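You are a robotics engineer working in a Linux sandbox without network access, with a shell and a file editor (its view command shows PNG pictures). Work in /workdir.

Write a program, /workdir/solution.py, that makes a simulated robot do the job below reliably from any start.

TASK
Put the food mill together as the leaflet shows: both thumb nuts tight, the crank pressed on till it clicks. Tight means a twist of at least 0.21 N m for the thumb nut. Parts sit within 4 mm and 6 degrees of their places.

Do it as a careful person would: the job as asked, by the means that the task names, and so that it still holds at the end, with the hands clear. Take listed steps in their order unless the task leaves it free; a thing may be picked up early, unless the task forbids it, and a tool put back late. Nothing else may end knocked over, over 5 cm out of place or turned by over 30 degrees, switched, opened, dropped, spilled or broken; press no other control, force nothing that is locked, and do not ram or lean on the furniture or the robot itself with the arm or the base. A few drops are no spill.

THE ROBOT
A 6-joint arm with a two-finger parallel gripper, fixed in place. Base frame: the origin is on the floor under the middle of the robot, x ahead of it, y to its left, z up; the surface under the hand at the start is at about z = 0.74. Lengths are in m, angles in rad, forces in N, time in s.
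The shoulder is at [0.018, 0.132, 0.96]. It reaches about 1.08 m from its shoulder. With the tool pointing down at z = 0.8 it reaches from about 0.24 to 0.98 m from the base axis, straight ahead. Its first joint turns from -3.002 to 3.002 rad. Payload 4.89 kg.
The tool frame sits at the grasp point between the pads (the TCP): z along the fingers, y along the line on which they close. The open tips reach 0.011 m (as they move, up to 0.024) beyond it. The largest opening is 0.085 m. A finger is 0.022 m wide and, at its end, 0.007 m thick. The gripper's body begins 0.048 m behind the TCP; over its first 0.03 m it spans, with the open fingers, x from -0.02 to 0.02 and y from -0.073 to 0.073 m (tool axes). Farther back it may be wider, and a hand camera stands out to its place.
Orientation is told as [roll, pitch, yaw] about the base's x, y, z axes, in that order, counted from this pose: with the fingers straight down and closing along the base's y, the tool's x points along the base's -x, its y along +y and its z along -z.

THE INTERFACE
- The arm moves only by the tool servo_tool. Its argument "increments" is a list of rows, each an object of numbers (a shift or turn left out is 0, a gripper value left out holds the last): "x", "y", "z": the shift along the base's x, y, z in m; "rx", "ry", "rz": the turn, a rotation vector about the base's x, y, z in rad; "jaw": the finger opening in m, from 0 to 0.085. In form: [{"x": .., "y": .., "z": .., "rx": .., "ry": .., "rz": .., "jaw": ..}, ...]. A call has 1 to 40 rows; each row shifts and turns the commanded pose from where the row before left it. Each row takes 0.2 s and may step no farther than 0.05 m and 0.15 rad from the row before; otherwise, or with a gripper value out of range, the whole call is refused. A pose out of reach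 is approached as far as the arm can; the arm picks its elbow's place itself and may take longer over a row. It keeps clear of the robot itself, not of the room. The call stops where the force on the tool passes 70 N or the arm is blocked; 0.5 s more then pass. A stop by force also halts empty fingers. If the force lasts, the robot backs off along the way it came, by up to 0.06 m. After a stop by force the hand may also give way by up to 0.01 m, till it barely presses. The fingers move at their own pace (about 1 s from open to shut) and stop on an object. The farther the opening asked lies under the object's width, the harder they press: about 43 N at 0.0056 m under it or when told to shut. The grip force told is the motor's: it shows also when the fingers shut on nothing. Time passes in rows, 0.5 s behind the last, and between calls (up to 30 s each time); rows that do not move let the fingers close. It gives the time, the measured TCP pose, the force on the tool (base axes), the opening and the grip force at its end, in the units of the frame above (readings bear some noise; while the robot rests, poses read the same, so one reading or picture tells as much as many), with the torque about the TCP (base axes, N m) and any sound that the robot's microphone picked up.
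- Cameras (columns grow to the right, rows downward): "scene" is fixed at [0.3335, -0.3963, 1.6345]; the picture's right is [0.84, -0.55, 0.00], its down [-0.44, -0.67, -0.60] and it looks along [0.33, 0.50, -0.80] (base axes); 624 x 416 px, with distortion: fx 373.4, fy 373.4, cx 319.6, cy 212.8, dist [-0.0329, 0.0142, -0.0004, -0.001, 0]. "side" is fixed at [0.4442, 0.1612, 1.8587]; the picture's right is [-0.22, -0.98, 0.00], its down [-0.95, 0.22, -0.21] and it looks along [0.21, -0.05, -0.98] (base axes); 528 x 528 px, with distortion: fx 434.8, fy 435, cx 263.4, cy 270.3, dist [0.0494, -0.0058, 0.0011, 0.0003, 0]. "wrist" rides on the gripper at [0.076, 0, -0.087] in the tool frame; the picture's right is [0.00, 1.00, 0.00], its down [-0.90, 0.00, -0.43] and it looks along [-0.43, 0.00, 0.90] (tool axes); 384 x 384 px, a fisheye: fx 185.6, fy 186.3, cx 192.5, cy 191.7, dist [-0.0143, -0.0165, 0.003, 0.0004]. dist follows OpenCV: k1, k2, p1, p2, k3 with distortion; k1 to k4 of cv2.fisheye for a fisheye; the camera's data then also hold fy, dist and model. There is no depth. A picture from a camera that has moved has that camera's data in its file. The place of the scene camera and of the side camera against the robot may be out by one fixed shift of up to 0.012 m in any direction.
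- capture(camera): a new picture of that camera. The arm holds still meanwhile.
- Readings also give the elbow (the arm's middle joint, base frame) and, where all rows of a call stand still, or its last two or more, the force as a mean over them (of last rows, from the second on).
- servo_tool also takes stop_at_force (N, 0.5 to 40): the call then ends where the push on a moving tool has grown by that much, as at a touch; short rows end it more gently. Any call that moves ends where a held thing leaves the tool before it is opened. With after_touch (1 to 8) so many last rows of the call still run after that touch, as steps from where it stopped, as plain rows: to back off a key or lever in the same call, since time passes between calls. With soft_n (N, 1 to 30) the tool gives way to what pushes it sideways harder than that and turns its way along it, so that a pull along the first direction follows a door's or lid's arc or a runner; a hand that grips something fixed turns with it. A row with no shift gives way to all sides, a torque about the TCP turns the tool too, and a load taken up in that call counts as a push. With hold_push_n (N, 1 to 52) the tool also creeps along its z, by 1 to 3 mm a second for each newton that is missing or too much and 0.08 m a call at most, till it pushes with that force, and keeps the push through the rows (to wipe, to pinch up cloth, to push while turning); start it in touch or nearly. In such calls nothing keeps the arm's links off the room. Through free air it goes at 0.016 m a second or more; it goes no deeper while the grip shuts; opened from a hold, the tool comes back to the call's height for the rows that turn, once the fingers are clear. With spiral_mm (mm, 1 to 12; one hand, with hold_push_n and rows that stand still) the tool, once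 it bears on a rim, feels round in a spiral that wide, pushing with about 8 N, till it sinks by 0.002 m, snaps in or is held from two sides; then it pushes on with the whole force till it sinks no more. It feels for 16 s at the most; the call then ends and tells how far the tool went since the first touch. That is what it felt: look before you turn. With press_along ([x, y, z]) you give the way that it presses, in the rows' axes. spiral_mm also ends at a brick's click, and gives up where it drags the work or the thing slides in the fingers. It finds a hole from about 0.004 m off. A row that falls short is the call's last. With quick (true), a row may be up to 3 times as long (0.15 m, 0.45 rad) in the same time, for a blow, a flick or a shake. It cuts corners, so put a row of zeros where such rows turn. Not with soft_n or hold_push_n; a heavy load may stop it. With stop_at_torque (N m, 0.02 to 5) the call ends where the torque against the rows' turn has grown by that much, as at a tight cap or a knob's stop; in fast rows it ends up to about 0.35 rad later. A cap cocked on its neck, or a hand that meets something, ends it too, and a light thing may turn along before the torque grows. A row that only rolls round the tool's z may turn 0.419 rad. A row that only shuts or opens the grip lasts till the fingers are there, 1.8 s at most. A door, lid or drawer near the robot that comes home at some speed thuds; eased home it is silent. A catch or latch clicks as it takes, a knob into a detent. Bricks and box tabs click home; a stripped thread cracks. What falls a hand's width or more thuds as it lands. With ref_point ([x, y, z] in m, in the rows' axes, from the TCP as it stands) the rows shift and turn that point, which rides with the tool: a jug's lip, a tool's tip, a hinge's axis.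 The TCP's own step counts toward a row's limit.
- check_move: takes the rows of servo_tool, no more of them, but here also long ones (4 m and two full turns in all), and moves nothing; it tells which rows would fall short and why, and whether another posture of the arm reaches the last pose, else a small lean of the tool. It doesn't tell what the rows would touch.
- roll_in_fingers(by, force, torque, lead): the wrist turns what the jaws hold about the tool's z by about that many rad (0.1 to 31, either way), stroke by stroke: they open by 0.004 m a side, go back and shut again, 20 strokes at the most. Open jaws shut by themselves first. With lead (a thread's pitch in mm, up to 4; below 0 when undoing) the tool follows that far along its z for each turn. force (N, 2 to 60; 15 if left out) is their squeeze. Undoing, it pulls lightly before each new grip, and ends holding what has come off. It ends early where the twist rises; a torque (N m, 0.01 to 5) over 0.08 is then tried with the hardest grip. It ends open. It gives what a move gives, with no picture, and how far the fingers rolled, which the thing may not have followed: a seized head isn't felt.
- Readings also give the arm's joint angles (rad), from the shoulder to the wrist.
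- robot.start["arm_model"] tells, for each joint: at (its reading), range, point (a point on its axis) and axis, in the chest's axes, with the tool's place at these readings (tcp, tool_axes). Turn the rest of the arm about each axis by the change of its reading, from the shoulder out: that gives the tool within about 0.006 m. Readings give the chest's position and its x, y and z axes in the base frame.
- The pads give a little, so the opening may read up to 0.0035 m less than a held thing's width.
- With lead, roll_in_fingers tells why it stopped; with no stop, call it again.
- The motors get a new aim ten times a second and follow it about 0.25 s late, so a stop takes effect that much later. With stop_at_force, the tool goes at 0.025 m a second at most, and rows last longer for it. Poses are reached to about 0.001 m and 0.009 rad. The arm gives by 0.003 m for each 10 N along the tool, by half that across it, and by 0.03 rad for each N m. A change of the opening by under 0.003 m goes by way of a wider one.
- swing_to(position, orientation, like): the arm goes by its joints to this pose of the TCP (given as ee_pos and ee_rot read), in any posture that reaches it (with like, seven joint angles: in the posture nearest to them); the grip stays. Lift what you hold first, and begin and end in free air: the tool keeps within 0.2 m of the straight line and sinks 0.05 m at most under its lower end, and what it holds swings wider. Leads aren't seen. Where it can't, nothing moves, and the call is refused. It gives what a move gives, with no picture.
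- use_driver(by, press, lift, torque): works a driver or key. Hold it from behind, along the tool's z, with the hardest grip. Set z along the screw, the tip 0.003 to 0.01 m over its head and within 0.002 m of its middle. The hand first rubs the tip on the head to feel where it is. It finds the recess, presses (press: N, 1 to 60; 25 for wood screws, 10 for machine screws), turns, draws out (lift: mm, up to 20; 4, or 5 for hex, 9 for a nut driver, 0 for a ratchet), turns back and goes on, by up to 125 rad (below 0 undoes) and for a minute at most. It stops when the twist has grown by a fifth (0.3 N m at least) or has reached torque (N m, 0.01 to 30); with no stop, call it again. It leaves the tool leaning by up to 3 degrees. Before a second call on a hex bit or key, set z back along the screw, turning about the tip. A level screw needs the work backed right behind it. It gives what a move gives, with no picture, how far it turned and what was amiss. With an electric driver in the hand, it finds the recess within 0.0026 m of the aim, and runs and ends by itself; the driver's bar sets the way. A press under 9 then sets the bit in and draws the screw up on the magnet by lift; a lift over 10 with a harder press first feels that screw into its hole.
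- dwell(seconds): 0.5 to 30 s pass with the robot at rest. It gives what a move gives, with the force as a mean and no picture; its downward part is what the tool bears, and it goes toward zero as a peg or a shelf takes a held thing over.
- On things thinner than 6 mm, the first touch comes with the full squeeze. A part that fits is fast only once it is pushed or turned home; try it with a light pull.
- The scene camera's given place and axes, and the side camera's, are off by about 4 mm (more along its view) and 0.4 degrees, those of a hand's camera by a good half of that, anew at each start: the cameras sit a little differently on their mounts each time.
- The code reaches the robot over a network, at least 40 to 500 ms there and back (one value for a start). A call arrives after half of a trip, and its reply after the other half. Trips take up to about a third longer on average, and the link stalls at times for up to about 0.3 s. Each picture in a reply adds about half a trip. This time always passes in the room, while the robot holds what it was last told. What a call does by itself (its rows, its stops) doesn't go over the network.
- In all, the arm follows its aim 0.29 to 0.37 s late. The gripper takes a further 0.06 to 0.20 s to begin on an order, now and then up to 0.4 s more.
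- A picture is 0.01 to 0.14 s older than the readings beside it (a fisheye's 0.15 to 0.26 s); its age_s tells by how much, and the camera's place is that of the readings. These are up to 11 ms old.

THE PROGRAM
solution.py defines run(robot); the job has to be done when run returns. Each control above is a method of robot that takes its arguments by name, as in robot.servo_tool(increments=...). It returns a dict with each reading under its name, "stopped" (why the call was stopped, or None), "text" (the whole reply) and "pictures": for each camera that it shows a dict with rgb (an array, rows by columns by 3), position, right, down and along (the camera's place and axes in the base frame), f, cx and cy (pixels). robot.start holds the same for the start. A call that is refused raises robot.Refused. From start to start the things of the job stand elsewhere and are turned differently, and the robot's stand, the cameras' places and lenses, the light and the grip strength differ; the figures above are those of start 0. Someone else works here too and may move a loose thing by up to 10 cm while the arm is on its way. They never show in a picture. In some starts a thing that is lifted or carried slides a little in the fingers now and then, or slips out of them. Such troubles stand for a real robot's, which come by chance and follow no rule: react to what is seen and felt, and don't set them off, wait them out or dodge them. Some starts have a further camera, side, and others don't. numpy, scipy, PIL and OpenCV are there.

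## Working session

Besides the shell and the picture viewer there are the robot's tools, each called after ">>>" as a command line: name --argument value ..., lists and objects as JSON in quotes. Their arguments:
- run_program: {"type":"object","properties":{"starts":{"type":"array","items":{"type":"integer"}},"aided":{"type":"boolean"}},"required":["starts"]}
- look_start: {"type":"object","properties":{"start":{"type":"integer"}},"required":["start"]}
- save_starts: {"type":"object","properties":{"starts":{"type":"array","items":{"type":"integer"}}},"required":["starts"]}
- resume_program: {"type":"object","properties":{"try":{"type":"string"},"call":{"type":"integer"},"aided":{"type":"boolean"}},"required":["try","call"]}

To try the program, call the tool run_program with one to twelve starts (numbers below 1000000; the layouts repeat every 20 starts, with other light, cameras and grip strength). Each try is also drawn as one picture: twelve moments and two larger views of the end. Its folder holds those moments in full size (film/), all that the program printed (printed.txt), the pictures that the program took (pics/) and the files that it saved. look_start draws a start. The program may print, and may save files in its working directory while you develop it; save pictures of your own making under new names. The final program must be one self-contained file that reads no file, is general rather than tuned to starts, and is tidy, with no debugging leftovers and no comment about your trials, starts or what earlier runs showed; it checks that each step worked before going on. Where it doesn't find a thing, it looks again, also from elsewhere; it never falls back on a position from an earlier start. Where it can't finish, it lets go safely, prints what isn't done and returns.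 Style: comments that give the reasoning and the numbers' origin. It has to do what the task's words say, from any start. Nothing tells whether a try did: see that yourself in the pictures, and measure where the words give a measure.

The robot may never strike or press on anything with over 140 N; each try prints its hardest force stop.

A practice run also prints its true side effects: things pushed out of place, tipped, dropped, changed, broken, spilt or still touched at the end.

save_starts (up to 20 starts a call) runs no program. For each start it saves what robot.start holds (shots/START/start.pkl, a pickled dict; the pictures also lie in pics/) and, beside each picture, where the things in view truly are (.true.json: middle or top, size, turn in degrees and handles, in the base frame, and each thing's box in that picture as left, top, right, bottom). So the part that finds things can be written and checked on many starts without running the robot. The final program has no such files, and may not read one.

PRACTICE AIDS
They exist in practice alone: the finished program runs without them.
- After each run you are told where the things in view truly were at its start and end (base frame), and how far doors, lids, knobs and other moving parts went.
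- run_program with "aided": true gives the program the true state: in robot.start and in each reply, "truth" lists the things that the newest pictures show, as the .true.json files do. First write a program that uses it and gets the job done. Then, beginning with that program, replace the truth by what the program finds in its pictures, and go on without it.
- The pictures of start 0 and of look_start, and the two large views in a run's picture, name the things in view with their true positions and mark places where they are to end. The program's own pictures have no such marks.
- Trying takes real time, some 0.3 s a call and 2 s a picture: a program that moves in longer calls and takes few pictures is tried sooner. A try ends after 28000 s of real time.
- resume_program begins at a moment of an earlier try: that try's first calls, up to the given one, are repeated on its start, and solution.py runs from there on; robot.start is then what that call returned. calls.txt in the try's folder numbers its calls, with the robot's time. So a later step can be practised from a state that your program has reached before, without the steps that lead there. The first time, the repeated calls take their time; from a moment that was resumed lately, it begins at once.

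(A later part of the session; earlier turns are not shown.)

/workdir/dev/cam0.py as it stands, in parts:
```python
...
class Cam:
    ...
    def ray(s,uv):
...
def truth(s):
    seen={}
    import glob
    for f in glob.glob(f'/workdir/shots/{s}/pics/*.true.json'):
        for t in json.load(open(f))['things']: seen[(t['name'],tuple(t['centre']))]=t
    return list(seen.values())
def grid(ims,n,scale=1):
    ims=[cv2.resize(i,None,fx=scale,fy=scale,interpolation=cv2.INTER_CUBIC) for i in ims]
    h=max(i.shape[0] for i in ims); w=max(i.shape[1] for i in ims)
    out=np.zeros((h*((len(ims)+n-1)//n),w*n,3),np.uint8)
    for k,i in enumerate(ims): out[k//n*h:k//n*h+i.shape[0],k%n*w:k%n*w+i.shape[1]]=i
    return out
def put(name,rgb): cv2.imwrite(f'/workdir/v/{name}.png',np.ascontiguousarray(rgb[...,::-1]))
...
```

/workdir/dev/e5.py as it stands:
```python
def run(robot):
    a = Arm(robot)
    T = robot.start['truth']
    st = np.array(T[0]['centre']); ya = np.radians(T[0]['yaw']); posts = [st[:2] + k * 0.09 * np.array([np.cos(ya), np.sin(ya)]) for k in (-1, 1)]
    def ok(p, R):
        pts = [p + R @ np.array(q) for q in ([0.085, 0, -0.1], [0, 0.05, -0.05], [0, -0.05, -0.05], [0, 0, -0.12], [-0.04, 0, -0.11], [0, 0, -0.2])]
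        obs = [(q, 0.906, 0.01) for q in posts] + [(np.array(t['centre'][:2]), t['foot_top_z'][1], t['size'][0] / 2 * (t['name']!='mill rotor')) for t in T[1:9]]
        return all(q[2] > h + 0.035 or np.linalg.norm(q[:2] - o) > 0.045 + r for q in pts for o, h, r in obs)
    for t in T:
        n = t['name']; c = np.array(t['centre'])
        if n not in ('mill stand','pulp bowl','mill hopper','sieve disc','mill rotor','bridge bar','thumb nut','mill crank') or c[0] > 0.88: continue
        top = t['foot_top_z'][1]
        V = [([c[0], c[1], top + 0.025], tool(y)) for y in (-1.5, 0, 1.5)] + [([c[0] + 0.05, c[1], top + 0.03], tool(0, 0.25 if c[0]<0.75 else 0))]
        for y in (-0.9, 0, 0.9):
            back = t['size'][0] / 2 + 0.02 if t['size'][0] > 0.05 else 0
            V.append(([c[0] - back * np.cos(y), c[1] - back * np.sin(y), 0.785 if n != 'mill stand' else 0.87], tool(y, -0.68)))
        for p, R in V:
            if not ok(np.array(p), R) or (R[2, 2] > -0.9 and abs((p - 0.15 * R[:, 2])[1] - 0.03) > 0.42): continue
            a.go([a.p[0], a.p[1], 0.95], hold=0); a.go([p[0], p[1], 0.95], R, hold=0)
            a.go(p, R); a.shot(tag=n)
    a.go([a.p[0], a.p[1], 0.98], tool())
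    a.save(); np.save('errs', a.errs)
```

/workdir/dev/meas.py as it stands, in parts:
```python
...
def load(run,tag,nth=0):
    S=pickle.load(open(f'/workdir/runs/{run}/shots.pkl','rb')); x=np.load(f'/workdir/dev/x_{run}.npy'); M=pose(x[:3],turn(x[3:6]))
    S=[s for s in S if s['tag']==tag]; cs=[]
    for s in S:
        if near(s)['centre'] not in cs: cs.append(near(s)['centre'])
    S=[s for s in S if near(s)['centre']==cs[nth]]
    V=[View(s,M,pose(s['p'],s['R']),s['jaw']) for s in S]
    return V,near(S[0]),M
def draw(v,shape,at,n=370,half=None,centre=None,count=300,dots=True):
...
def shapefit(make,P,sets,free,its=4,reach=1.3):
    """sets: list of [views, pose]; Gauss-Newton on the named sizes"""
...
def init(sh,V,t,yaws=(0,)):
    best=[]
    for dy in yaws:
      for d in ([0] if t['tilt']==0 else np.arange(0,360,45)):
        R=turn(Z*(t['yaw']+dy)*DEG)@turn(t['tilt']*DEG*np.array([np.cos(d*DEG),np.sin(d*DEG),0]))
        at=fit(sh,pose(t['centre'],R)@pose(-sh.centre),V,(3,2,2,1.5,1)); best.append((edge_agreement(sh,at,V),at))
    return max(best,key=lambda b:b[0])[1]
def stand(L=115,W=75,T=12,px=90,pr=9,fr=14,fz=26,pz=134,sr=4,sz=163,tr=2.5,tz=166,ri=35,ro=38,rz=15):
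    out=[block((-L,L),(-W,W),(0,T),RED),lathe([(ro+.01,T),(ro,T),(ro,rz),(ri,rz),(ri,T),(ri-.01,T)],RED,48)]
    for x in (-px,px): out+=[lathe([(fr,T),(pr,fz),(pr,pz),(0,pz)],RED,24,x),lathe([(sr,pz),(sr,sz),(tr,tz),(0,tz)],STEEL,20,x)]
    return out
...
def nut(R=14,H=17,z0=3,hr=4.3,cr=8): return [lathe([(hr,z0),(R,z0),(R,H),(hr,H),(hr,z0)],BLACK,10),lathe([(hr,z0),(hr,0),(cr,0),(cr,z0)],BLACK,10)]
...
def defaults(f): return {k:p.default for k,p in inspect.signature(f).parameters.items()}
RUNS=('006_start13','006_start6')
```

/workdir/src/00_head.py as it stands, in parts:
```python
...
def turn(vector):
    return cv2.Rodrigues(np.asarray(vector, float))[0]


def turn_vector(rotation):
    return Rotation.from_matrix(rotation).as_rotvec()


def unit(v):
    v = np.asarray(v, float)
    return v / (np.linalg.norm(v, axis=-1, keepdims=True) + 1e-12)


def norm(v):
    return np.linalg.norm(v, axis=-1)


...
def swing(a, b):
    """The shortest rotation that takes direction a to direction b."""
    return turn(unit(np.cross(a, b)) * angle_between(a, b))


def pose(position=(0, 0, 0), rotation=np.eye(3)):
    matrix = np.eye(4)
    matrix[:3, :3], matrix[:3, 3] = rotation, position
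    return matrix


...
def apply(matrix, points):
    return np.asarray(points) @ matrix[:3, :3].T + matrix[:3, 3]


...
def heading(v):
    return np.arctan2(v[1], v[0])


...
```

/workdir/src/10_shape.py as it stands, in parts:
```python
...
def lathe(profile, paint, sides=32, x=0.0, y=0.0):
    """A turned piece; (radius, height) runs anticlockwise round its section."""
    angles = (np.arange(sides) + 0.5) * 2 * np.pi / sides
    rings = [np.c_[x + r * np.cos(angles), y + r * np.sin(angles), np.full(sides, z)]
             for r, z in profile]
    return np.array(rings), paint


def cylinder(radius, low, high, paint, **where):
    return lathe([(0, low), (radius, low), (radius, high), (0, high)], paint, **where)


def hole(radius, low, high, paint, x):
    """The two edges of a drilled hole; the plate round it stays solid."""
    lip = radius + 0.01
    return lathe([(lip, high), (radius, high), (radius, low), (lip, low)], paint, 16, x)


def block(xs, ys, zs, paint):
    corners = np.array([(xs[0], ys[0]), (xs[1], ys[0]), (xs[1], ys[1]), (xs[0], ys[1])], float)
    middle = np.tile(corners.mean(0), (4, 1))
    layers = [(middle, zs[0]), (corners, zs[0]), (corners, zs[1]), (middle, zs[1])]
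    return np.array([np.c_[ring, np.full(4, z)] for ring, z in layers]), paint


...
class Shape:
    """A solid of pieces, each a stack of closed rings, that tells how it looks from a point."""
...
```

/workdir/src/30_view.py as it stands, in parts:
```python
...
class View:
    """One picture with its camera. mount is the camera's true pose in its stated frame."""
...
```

View /workdir/v/a.png

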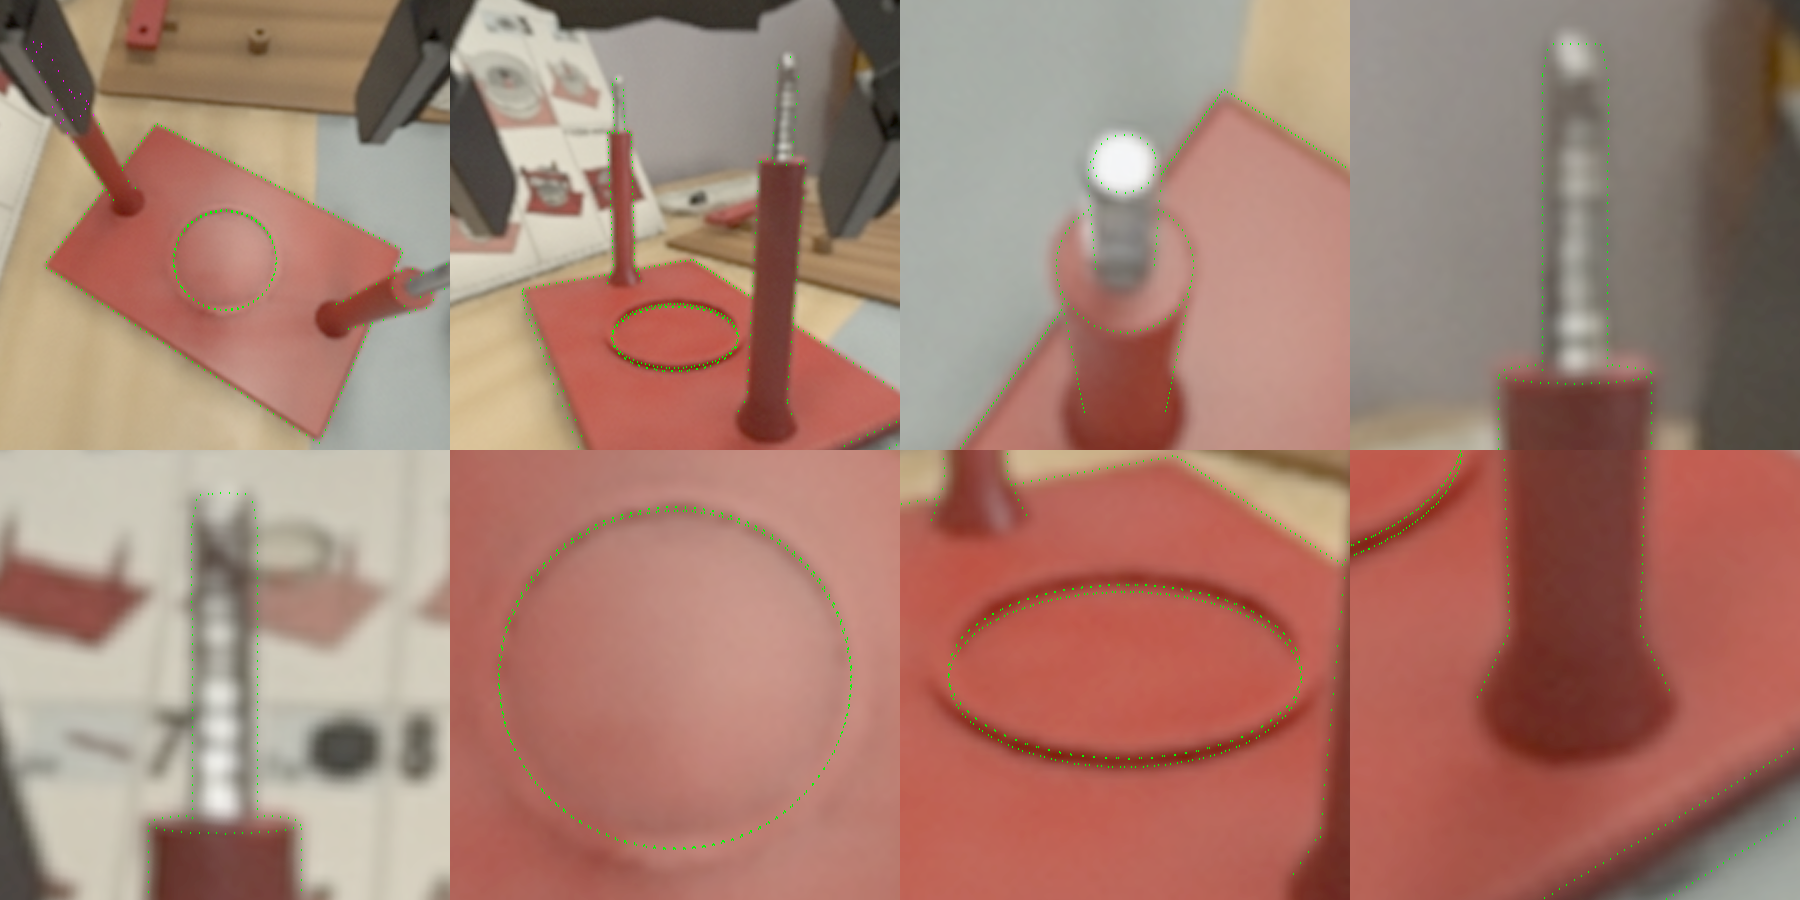

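```bash
cd /workdir/dev; cat > m2.py <<'EOF'
from meas import *
def regamma(V,g):
    for v in V:
        tones=(70/g*((v.rgb+4.0)/v.level)**g).astype(np.float32); v.slopes=[cv2.Scharr(tones,-1,*o,scale=1/32) for o in ((1,0),(0,1))]
for g in (0.7,1.2,2.2):
  for r in RUNS:
    print(g,r)
    P=defaults(stand); P.update(T=10,pz=129,ri=39.5,ro=43,rz=14,fz=24); sh=Shape(stand(**P))
    V,t,M=load(r,'mill stand'); regamma(V,g); shapefit(stand,P,[[V,init(sh,V,t)]],[k for k in P if k not in 'T fr fz'.split()],5)
    P=defaults(nut); V,t,M=load(r,'thumb nut'); regamma(V,g); shapefit(nut,P,[[V,init(Shape(nut()),V,t,(0,18))]],['R','z0','hr'],5)
EOF
python3 m2.py
```

```text
0.7 006_start13
{'L': 113.7, 'W': 74.45, 'px': 90.08, 'pr': 8.38, 'pz': 127.46, 'sr': 3.65, 'sz': 162.03, 'tr': 3.03, 'tz': 163.46, 'ri': 38.92, 'ro': 41.05, 'rz': 13.66}
  centre [705.08  27.07 822.73] yaw 155.5 tilt 0.1 agree 0.75
{'R': 13.94, 'z0': 6.15, 'hr': 3.89}
  centre [ 649.58 -417.56  745.37] yaw -105.7 tilt 1.1 agree 0.83
0.7 006_start6
{'L': 113.71, 'W': 74.42, 'px': 90.08, 'pr': 8.64, 'pz': 126.77, 'sr': 3.79, 'sz': 161.87, 'tr': 2.72, 'tz': 163.26, 'ri': 39.02, 'ro': 42.92, 'rz': 10.85}
  centre [491.77 184.01 823.24] yaw -179.6 tilt 0.3 agree 0.81
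{'R': 13.98, 'z0': 5.63, 'hr': 4.36}
  centre [ 469.76 -169.92  757.26] yaw 127.0 tilt 1.4 agree 0.90
1.2 006_start13
{'L': 113.92, 'W': 74.55, 'px': 90.08, 'pr': 8.6, 'pz': 127.61, 'sr': 3.7, 'sz': 161.83, 'tr': 2.9, 'tz': 163.47, 'ri': 38.88, 'ro': 40.97, 'rz': 13.74}
  centre [705.1   27.09 822.81] yaw 155.5 tilt 0.1 agree 0.74
{'R': 14.3, 'z0': 8.58, 'hr': 4.4}
  centre [ 649.64 -417.47  744.03] yaw -104.8 tilt 3.1 agree 0.79
1.2 006_start6
{'L': 113.73, 'W': 74.48, 'px': 90.08, 'pr': 8.78, 'pz': 126.82, 'sr': 3.84, 'sz': 161.47, 'tr': 2.91, 'tz': 163.18, 'ri': 39.01, 'ro': 42.94, 'rz': 10.75}
  centre [491.74 184.02 823.29] yaw -179.6 tilt 0.2 agree 0.79
{'R': 14.03, 'z0': 5.54, 'hr': 4.61}
  centre [ 469.76 -169.94  757.3 ] yaw 126.8 tilt 1.6 agree 0.87
2.2 006_start13
{'L': 114.21, 'W': 74.77, 'px': 90.12, 'pr': 8.91, 'pz': 127.66, 'sr': 3.8, 'sz': 161.71, 'tr': 2.87, 'tz': 163.33, 'ri': 38.8, 'ro': 41.5, 'rz': 13.9}
  centre [705.17  27.1  822.95] yaw 155.5 tilt 0.1 agree 0.72
{'R': 14.93, 'z0': 12.2, 'hr': 5.04}
  centre [ 649.68 -417.58  742.56] yaw -104.2 tilt 0.9 agree 0.67
2.2 006_start6
{'L': 113.81, 'W': 74.6, 'px': 90.08, 'pr': 8.95, 'pz': 126.85, 'sr': 4.06, 'sz': 161.27, 'tr': 3.02, 'tz': 162.91, 'ri': 38.79, 'ro': 42.32, 'rz': 13.17}
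  centre [491.7  184.01 823.3 ] yaw -179.6 tilt 0.2 agree 0.78
{'R': 14.15, 'z0': 5.41, 'hr': 4.93}
  centre [ 469.74 -169.95  757.36] yaw 126.9 tilt 1.9 agree 0.76
```

```bash
cd /workdir/dev; cat > m3.py <<'EOF'
from meas import *
ims=[]
def do(make,tag,free=None,yaws=(0,),upd={},show=((0,1),(0,-1),(1,3),(1,-1)),nths=(0,)):
    P=defaults(make); P.update(upd); sh=Shape(make(**P)); sets=[]; print(tag)
    for r in RUNS:
        V,t,M=load(r,tag); sets.append([V,init(sh,V,t,yaws)]); print('  true',t['centre'],t['yaw'],t['tilt'])
    free=free.split() if free else list(P)
    sh=shapefit(make,P,sets,free,7,1.6)
    for a,b in show: ims.append(draw(sets[a][0][b],sh,sets[a][1],380,count=400))
do(bar,'bridge bar',show=())
do(disc,'sieve disc','R T br hr',show=((0,-1),(1,1)))
do(hopper,'mill hopper','R Ri r0 ri lz lr L W e0 e1 px hr',show=((0,1),(1,0),(1,3)))
do(bowl,'pulp bowl',show=((0,1),(0,-1),(1,3),(1,-1)),free='r0 z1 r1 r2 r3 r4 r5 R ri zi fr fz')
do(nut,'thumb nut','R z0 hr',(0,18),dict(z0=5),show=((1,-1),))
do(crank,'mill crank',show=((0,1),(0,2),(1,3),(1,1),(1,-1)))
do(rotor,'mill rotor','h1 hr sr sz tr R span z0 z1 i0 i1',range(0,180,15),show=((0,3),(0,4),(0,1),(1,1),(1,-1)))
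put('a',grid(ims,5))
EOF
python3 m3.py
```

```text
bridge bar
  true [0.8, -0.26, 0.769] -90.0 0
  true [0.75, -0.16, 0.769] -90.0 0
{'L': 104.79, 'W': 13.81, 'T': 9.18, 'px': 90.1, 'r': 4.51, 'rc': 5.62}
  centre [ 800.48 -260.27  767.8 ] yaw -90.0 tilt 2.4 agree 0.87
  centre [ 749.83 -159.9   767.64] yaw -90.0 tilt 0.8 agree 0.88
sieve disc
  true [0.52, -0.173, 0.759] -8.0 0
  true [0.441, 0.014, 0.754] 161.0 7
{'R': 44.63, 'T': 3.06, 'br': 9.72, 'hr': 4.1}
  centre [ 520.35 -173.09  757.63] yaw -3.6 tilt 0.3 agree 0.83
  centre [440.93  14.02 752.92] yaw 160.3 tilt 7.0 agree 0.90
mill hopper
  true [0.719, 0.377, 0.782] 80.0 0
  true [0.72, 0.461, 0.782] -89.0 0
{'R': 66.23, 'Ri': 66.2, 'r0': 47.66, 'ri': 47.89, 'lz': 3.91, 'lr': 39.91, 'L': 104.54, 'W': 13.79, 'e0': 64.94, 'e1': 64.93, 'px': 89.73, 'hr': 4.88}
  centre [719.67 376.44 781.42] yaw 80.4 tilt 0.2 agree 0.84
  centre [719.64 460.42 781.54] yaw -89.4 tilt 0.0 agree 0.86
pulp bowl
  true [0.538, 0.355, 0.776] 2.0 0
  true [0.552, 0.365, 0.776] 72.0 0
{'r0': 33.96, 'z1': 8.94, 'r1': 36.7, 'r2': 44.14, 'r3': 55.99, 'r4': 58.45, 'r5': 60.67, 'R': 62.28, 'ri': 58.41, 'zi': 52.52, 'fr': 30.0, 'fz': 8.0}
  centre [538.12 355.38 774.6 ] yaw 0.5 tilt 0.9 agree 0.77
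  centre [551.78 364.7  774.04] yaw 75.5 tilt 0.3 agree 0.82
thumb nut
  true [0.649, -0.417, 0.748] -104.0 0
  true [0.47, -0.17, 0.758] 127.0 0
{'R': 13.99, 'z0': 5.72, 'hr': 4.26}
  centre [ 649.67 -417.46  744.81] yaw -105.6 tilt 3.6 agree 0.80
  centre [ 469.77 -169.91  757.23] yaw 127.2 tilt 1.4 agree 0.90
mill crank
  true [0.504, -0.278, 0.767] 178.0 26
  true [0.642, 0.011, 0.752] -30.0 82
{'hr': 10.82, 'H': 22.84, 'br': 5.25, 'W': 6.49, 'a0': 17.18, 'a1': 21.0, 'L': 65.24, 'kx': 58.12, 'k0': 7.45, 'k1': 11.85, 'kz': 44.97, 'k2': 10.4, 'kz2': 51.71, 'k3': 8.79, 'KH': 55.53}
  centre [ 504.25 -278.3   765.55] yaw 178.3 tilt 25.4 agree 0.73
  centre [641.74  10.92 750.43] yaw -29.4 tilt 80.6 agree 0.76
mill rotor
  true [0.5, 0.075, 0.789] -158.0 0
  true [0.695, 0.147, 0.789] -6.0 0
{'h1': 26.61, 'hr': 12.0, 'sr': 4.76, 'sz': 96.64, 'tr': 3.1, 'R': 41.16, 'span': 149.97, 'z0': 0.85, 'z1': 24.17, 'i0': 2.0, 'i1': 23.76}
  centre [500.52  74.72 787.72] yaw -157.6 tilt 0.2 agree 0.74
  centre [694.7  147.02 787.79] yaw -5.5 tilt 0.1 agree 0.76
```

View /workdir/v/a.png

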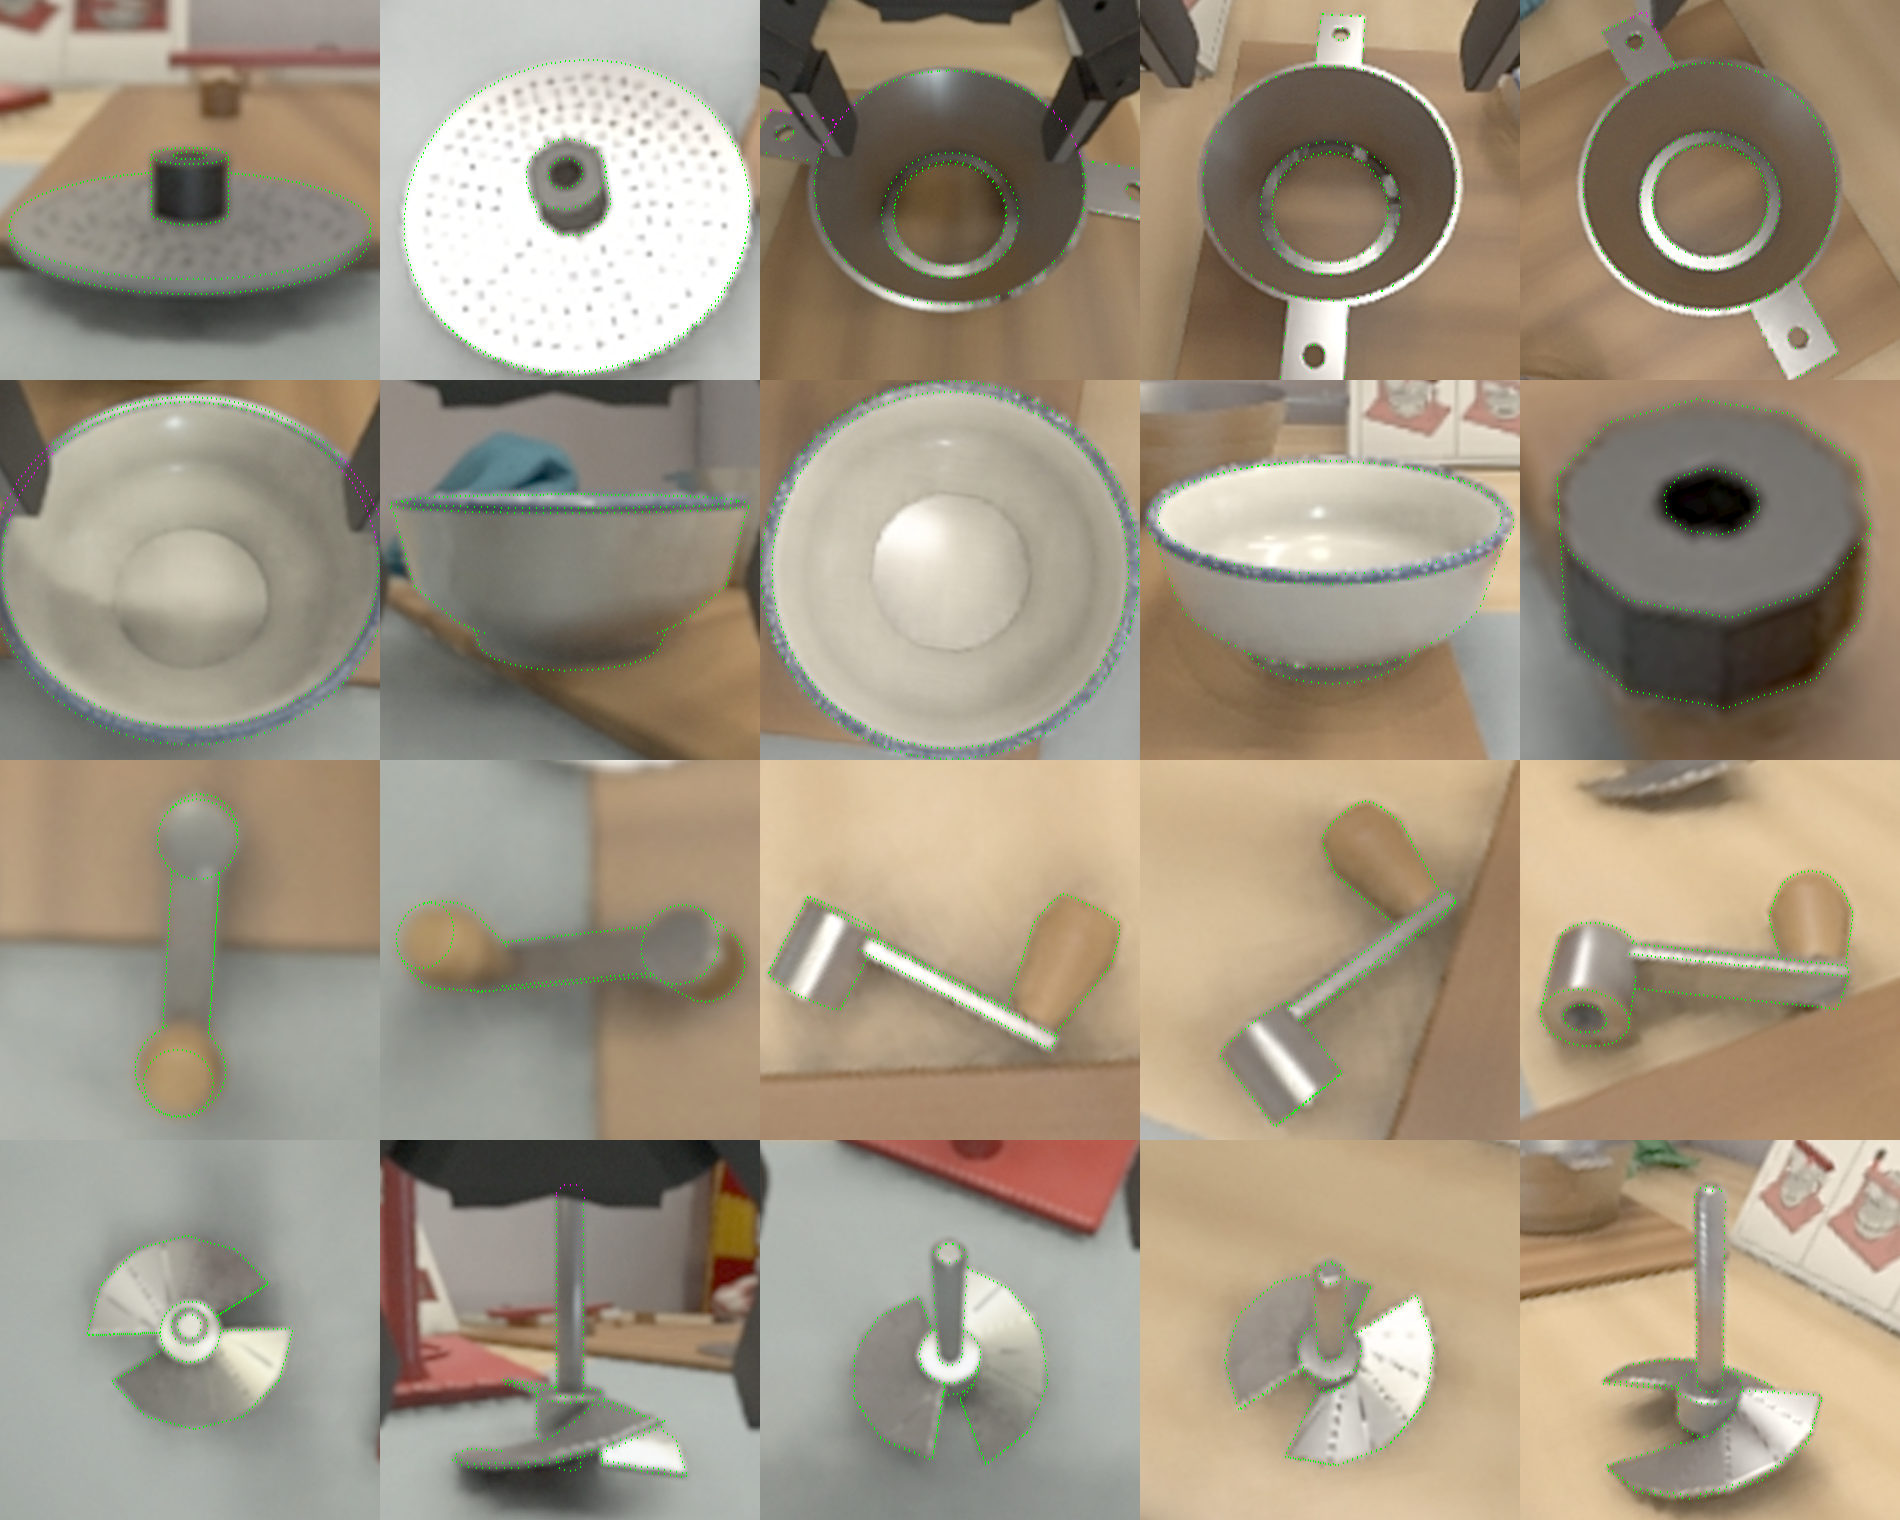

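```bash
cd /workdir/src; cat > 20_parts.py <<'EOF'

# The overall sizes are the parts' stated ones; the details are read off close pictures.
POST_X, POST_TOP, STUD_TOP = 90, 128, 165


def stand_pieces():
    pieces = [block((-114.2, 114.2), (-74.6, 74.6), (-1, 10.6), RED),
              lathe([(42.5, 11), (42.5, 13.5), (39, 13.5), (39, 11), (38.99, 11)], RED, 48)]
    for x in (-POST_X, POST_X):
        pieces += [lathe([(14, 10.6), (8.6, 24), (8.6, POST_TOP), (0, POST_TOP)], RED, 24, x),
                   lathe([(3.8, POST_TOP), (3.8, 162.5), (2.9, STUD_TOP), (0, STUD_TOP)], STEEL, 16, x)]
    return pieces


def bowl_pieces():
    return [lathe([(0, 0), (33.5, 0), (36.5, 7.5), (44, 11.8), (51, 17.5), (55.6, 24), (58.4, 35.7),
                   (60.6, 46.7), (62.2, 50.2), (58.4, 51.4), (56.5, 45.7), (54.6, 35.7), (52, 25),
                   (41, 14), (30, 8), (0, 8)], CREAM, 40)]


def hopper_pieces():
    pieces = [lathe([(39.9, 3), (39.9, 0), (49.5, 0), (49.5, 10), (67.4, 65), (65.2, 65), (47.6, 10),
                     (47.6, 3.8), (39.9, 3.8), (39.9, 3)], ANY, 48)]
    for side in (-1, 1):
        pieces += [block(sorted((side * 66, side * 104.7)), (-13.9, 13.9), (62, 65), STEEL),
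                   hole(4.9, 62, 65, STEEL, side * POST_X)]
    return pieces


def disc_pieces():
    return [cylinder(44.6, 0, 3, STEEL, sides=48),
            lathe([(9.81, 3), (9.8, 3), (9.8, 18), (4.2, 18), (4.2, 3)], BLACK, 24)]


def rotor_pieces():
    pieces = [lathe([(0, 0), (3.8, 0), (3.8, 14), (12, 14), (12, 26.2), (4.8, 26.2), (4.8, 96.3),
                     (3.1, 98.7), (0, 98.7)], STEEL, 24)]
    for start in (0, 180):
        # A blade climbs 23.3 mm over 150 degrees; its end rings shrink to a point to close it.
        shares = np.r_[0, np.linspace(0, 1, 6), 1]
        rings = np.array([[turn(Z * (start + 150 * s) * DEG) @ (r, 0, 0.4 + 23.3 * s + h)
                           for r, h in ((12, 0), (12, 1.5), (41.1, 1.5), (41.1, 0))] for s in shares])
        rings[0], rings[-1] = rings[0].mean(0), rings[-1].mean(0)
        pieces.append((rings, STEEL))
    return pieces


def bar_pieces():
    return [block((-104.8, 104.8), (-13.8, 13.8), (0.4, 9.8), RED), hole(5.6, 0.4, 9.8, RED, 0),
            hole(4.5, 0.4, 9.8, RED, -POST_X), hole(4.5, 0.4, 9.8, RED, POST_X)]


def nut_pieces():
    return [lathe([(4.3, 5), (14, 5), (14, 17), (4.3, 17), (4.3, 5)], BLACK, 10),
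            lathe([(4.3, 5), (4.3, 0), (9, 0), (9, 5)], BLACK, 10)]


def crank_pieces():
    return [lathe([(5.3, 15), (5.3, 0), (10.9, 0), (10.9, 22.8), (0, 22.8)], STEEL, 24),
            block((8, 65.2), (-6.5, 6.5), (17.2, 21), STEEL),
            lathe([(7.4, 21), (11.9, 45), (10.9, 51.5), (8.8, 55.4), (0, 55.8)], WOOD, 24, 58)]


def leaflet_pieces():
    """A card 420 mm wide that leans back by 28 degrees, to a height of 265 mm."""
    rings, paint = block((0, 1.5), (-210, 210), (0, 300), CREAM)
    return [(rings @ turn(Y * 28 * DEG).T, paint)]

EOF
cat > 50_arm.py <<'EOF'

# ------------------------------------------------------------------ moving

class Setback(Exception):
    """A step did not work out as it was tried."""


ROW_KEYS = ('x', 'y', 'z', 'rx', 'ry', 'rz')
OPEN = 0.085


def between(a, b, share):
    rotation = turn(share * turn_vector(b[:3, :3] @ a[:3, :3].T)) @ a[:3, :3]
    return pose(a[:3, 3] + share * (b[:3, 3] - a[:3, 3]), rotation)


def gap(a, b):
    """The distance and the angle between two poses."""
    return norm(b[:3, 3] - a[:3, 3]), norm(turn_vector(b[:3, :3] @ a[:3, :3].T))


def straight(a, b, step=0.04):
    """The poses of a straight move, one to a row (whose limits are 0.05 m and 0.15 rad)."""
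    distance, angle = gap(a, b)
    count = int(max(1, np.ceil(distance / step), np.ceil(angle / min(0.14, 14 * step))))
    return [between(a, b, (k + 1) / count) for k in range(count)]


class Arm:
    """Keeps the commanded pose (aim) beside the measured one (pose), and knows the arm's reach."""

    def __init__(self, robot):
        self.robot = robot
        start, model = robot.start, robot.start['arm_model']
        chest = pose(start['chest position'], np.transpose(start['chest axes']))
        self.joints = [k for k, axis in enumerate(model['axis']) if norm(axis) > 0.5]
        self.axes = unit(np.array(model['axis'])[self.joints]) @ chest[:3, :3].T
        self.points = apply(chest, np.array(model['point'])[self.joints])
        self.zero = np.array(model['at'])[self.joints]
        self.limits = np.array(model['range'])[self.joints]
        self.tool = chest @ pose(model['tcp'], Rotation.from_matrix(np.transpose(model['tool_axes'])).as_matrix())
        self.base = self.points[0] * (1, 1, 0)
        self.mount = np.eye(4)
        self.read(start)
        self.aim = self.pose

    def read(self, reply):
        self.reply = reply
        self.pose = pose(reply['ee_pos'], Rotation.from_euler('xyz', reply['ee_rot']).as_matrix() @ FINGERS_DOWN)
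        self.angles = np.array(reply['joint angles'])[self.joints]
        self.force, self.torque = np.array(reply['wrist_force']), np.array(reply['ft_torque'])
        self.opening, self.squeeze = reply['grip_width'], reply['grasp_force']
        return reply

    def forward(self, angles):
        """The tool's pose at these joint angles, and the joints' axes and points."""
        frame, axes, points = np.eye(4), [], []
        for axis, point, angle in zip(self.axes, self.points, angles - self.zero):
            axes.append(frame[:3, :3] @ axis)
            points.append(apply(frame, point))
            rotation = turn(axis * angle)
            frame = frame @ pose(point - rotation @ point, rotation)
        return frame @ self.tool, np.array(axes), np.array(points)

    def solve(self, target):
        """The joint angles (elbow up) that reach a pose well inside the joints' ranges, or None."""
        angles = self.zero.copy()
        angles[0] += heading(target[:3, 3] - self.base) - heading(self.tool[:3, 3] - self.base)
        for _ in range(25):
            # The last joint only rolls the tool, so the first five are solved for its place and axis.
            tool, axes, points = self.forward(angles)
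            miss = np.r_[target[:3, 3] - tool[:3, 3], 0.3 * (target[:3, 2] - tool[:3, 2])]
            if norm(miss) < 3e-4:
                break
            slope = np.c_[np.cross(axes, tool[:3, 3] - points), 0.3 * np.cross(axes, tool[:3, 2])][:5]
            step = np.linalg.solve(slope @ slope.T + 1e-5 * np.eye(5), slope @ miss)
            angles[:5] += step / max(1, abs(step).max() / 0.4)
        else:
            return None
        roll = angles[5] + heading(tool[:3, :3].T @ target[:3, 0])
        angles[5] = (roll + np.pi) % (2 * np.pi) - np.pi
        # A nearly straight elbow or wrist moves the tool poorly in one direction.
        spare = np.array([0.05, 0.05, 0.2, 0.05, 0.05, 0.06])
        inside = (angles > self.limits[:, 0] + spare) & (angles < self.limits[:, 1] - spare)
        return angles if inside.all() and abs(np.sin(angles[4])) > 0.3 else None

    def outward(self, position):
        return unit((position - self.base) * (1, 1, 0))

    def upright(self, position, yaw=0.0):
        """Fingers straight down; at a yaw of 0 the camera is on the robot's side."""
        return pose(position, turn(Z * (heading(self.outward(position)) + yaw)) @ FINGERS_DOWN)

    def sweep(self, a, b):
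        """Like straight, but the tool rolls the way round that the last joint allows."""
        lean = turn_vector(swing(a[:3, 2], b[:3, 2]))
        roll = heading((turn(lean) @ a[:3, :3]).T @ b[:3, 0])
        first, last = (self.solve(end) for end in (a, b))
        if last is not None:
            first = self.angles if first is None else first
            wanted = last[5] - first[5] - (last[0] - first[0])
            roll += 2 * np.pi * np.round((wanted - roll) / (2 * np.pi))
        count = int(max(1, np.ceil(gap(a, b)[0] / 0.04), np.ceil(np.hypot(norm(lean), roll) / 0.14)))
        return [pose(a[:3, 3] + s * (b[:3, 3] - a[:3, 3]), turn(s * lean) @ a[:3, :3] @ turn(Z * s * roll))
                for s in np.arange(1, count + 1) / count]

    def follow(self, poses, jaw=None, rest=0, **options):
        """Runs through the poses, then stands for rest rows. Tells whether it got to the end."""
        rows = []
        for target in list(poses):
            # Rounded here, so that the aim kept is the very one that the robot adds up.
            step = np.r_[target[:3, 3] - self.aim[:3, 3],
                         turn_vector(target[:3, :3] @ self.aim[:3, :3].T)].round(4)
            self.aim = pose(self.aim[:3, 3] + step[:3], turn(step[3:]) @ self.aim[:3, :3])
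            rows.append(dict(zip(ROW_KEYS, step.tolist())))
        rows += [{'z': 0.0} for _ in range(rest)]
        if jaw is not None:
            rows[0]['jaw'] = float(np.clip(jaw, 0, OPEN))
        for first in range(0, len(rows), 40):
            reply = self.read(self.robot.servo_tool(increments=rows[first:first + 40], **options))
            if reply['stopped'] or 'short' in reply['text']:
                self.aim = self.pose
                return False
        return True

    def move(self, target, step=0.04, **options):
        return self.follow(straight(self.aim, target, step), **options)

    def grip(self, opening, rest=2):
        self.follow([], jaw=opening, rest=rest)

    def look(self, camera='wrist'):
        picture = self.robot.capture(camera=camera)['pictures'][camera]
        return View(picture, self.mount, self.pose, self.opening) if camera == 'wrist' else View(picture)

EOF
cd ../dev; cat > spy.py <<'EOF'

import pickle as _pk, time as _time, traceback as _tb
np.set_printoptions(precision=4, suppress=True, linewidth=200)
_USUAL = ('time_s', 'ee_pos', 'ee_rot', 'wrist_force', 'ft_torque', 'grip_width', 'grasp_force', 'joint angles', 'elbow', 'joints allow', 'chest ', 'taken')
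_log = open('log.txt', 'w')
def log(*a): print(*a, file=_log, flush=True)
class Spy:
    def __init__(s, robot):
        s.r = robot; s.start = robot.start; s.Refused = robot.Refused; s.last = robot.start; s.n = 0; s.shots = []; s.tag = ''
    def __getattr__(s, name):
        def call(**kw):
            d = getattr(s.r, name)(**kw); s.n += 1
            if 'ee_pos' in d: s.last = d
            for c, p in d['pictures'].items():
                l = s.last
                s.shots.append(dict(p, cam=c, n=s.n, tag=s.tag, p=np.array(l['ee_pos']), R=Rotation.from_euler('xyz', l['ee_rot']).as_matrix() @ FINGERS_DOWN, jaw=l['grip_width'], truth=d.get('truth')))
            a = {k: v for k, v in kw.items() if k != 'increments'}
            if 'increments' in kw:
                a['n'] = len(kw['increments']); a['d'] = [round(sum(r.get(k, 0) for r in kw['increments']) * 1e3, 1) for k in 'xyz']
                if 'jaw' in kw['increments'][0]: a['jaw'] = round(kw['increments'][0]['jaw'], 4)
            log(f'#{s.n}', name[:5], a, *([d['time_s'], d['ee_pos'], 'F', d['wrist_force'], 'T', d['ft_torque'], 'w', d['grip_width'], d['grasp_force']] if 'ee_pos' in d else []),
                ' | '.join(l for l in d['text'].split('\n') if not l.startswith(_USUAL)))
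            return d
        return call
_run = run
def run(robot):
    global SPY
    SPY = Spy(robot); t = _time.process_time()
    try: _run(SPY)
    except BaseException: log(_tb.format_exc()); raise
    finally:
        _pk.dump(SPY.shots, open('shots.pkl', 'wb')); log('cpu', _time.process_time() - t)
EOF
cat > e6.py <<'EOF'
def run(robot):
    arm = Arm(robot)
    robot.tag = 'survey'
    arm.move(pose([*arm.pose[:2, 3], 1.0], arm.pose[:3, :3]))
    pic = robot.start['pictures']['scene']
    mid = pic['position'] + pic['along'] * (0.76 - pic['position'][2]) / pic['along'][2]
    h = heading(mid - arm.base)
    spots = [(0.54, a) for a in (54, 27, 0, -27, -54)] + [(0.78, a) for a in (-44, -22, 0, 22, 44)]
    for r, a in spots:
        T = arm.upright(arm.base + turn(Z * (h + a * DEG)) @ (r, 0, 1.0))
        arm.follow(arm.sweep(arm.aim, T), rest=2); arm.look()
        if abs(a) == 54:
            for c in robot.start['pictures']:
                if c != 'wrist': arm.look(c)
EOF
cat ../src/{00,10,20,30,50}*.py e6.py spy.py > ../solution.py
python3 -c "
from cam0 import *
A=[];b=[]
for s,c,uv,dx in ((2,'scene',np.array([800,105])/1.5,0),(7,'scene',np.array([780,135])/1.5,.1),(0,'side',np.array([330,66]),0),(4,'scene',np.array([120,52])/1.5,.05)):
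    c=Cam(start(s)['pictures'][c]); r=c.ray(uv); A.append([r[2],-r[0]]); b.append(r[2]*(c.c[0]+dx)-r[0]*c.c[2])
print('shelf x,z',np.linalg.lstsq(A,b)[:2])
for s in range(20):
    p=start(s)['pictures']['scene']; m=p['position']+p['along']*(0.76-p['position'][2])/p['along'][2]; h=np.arctan2(m[1],m[0]-.06)
    P=np.array([t['centre'] for t in truth(s) if t['name'] in ('mill stand','pulp bowl','mill hopper','sieve disc','mill rotor','bridge bar','thumb nut','mill crank')]); a=np.degrees(np.arctan2(P[:,1],P[:,0]-.06)-h)
    print((s,round(np.degrees(h)),round(a[0]),round(a.min()),round(a.max())),end=' ')
"
```

```text
shelf x,z (array([0.7263, 1.4676]), array([0.0002]))
(0, 13, 6, -37, 25) (1, 2, -3, -34, 29) (2, 0, -12, -42, 22) (3, 15, -2, -39, 28) (4, -7, 0, -34, 33) (5, 3, 0, -35, 30) (6, 6, 17, -29, 30) (7, 13, 1, -49, 32) (8, 5, -6, -36, 20) (9, 16, -2, -40, 26) (10, 3, -5, -47, 36) (11, 7, 1, -40, 31) (12, 11, 0, -51, 26) (13, 4, -2, -39, 33) (14, 12, 6, -42, 30) (15, 4, 7, -45, 32) (16, 8, 3, -38, 31) (17, 58, 3, -38, 33) (18, 3, 8, -45, 38) (19, 6, 7, -43, 33) 
```

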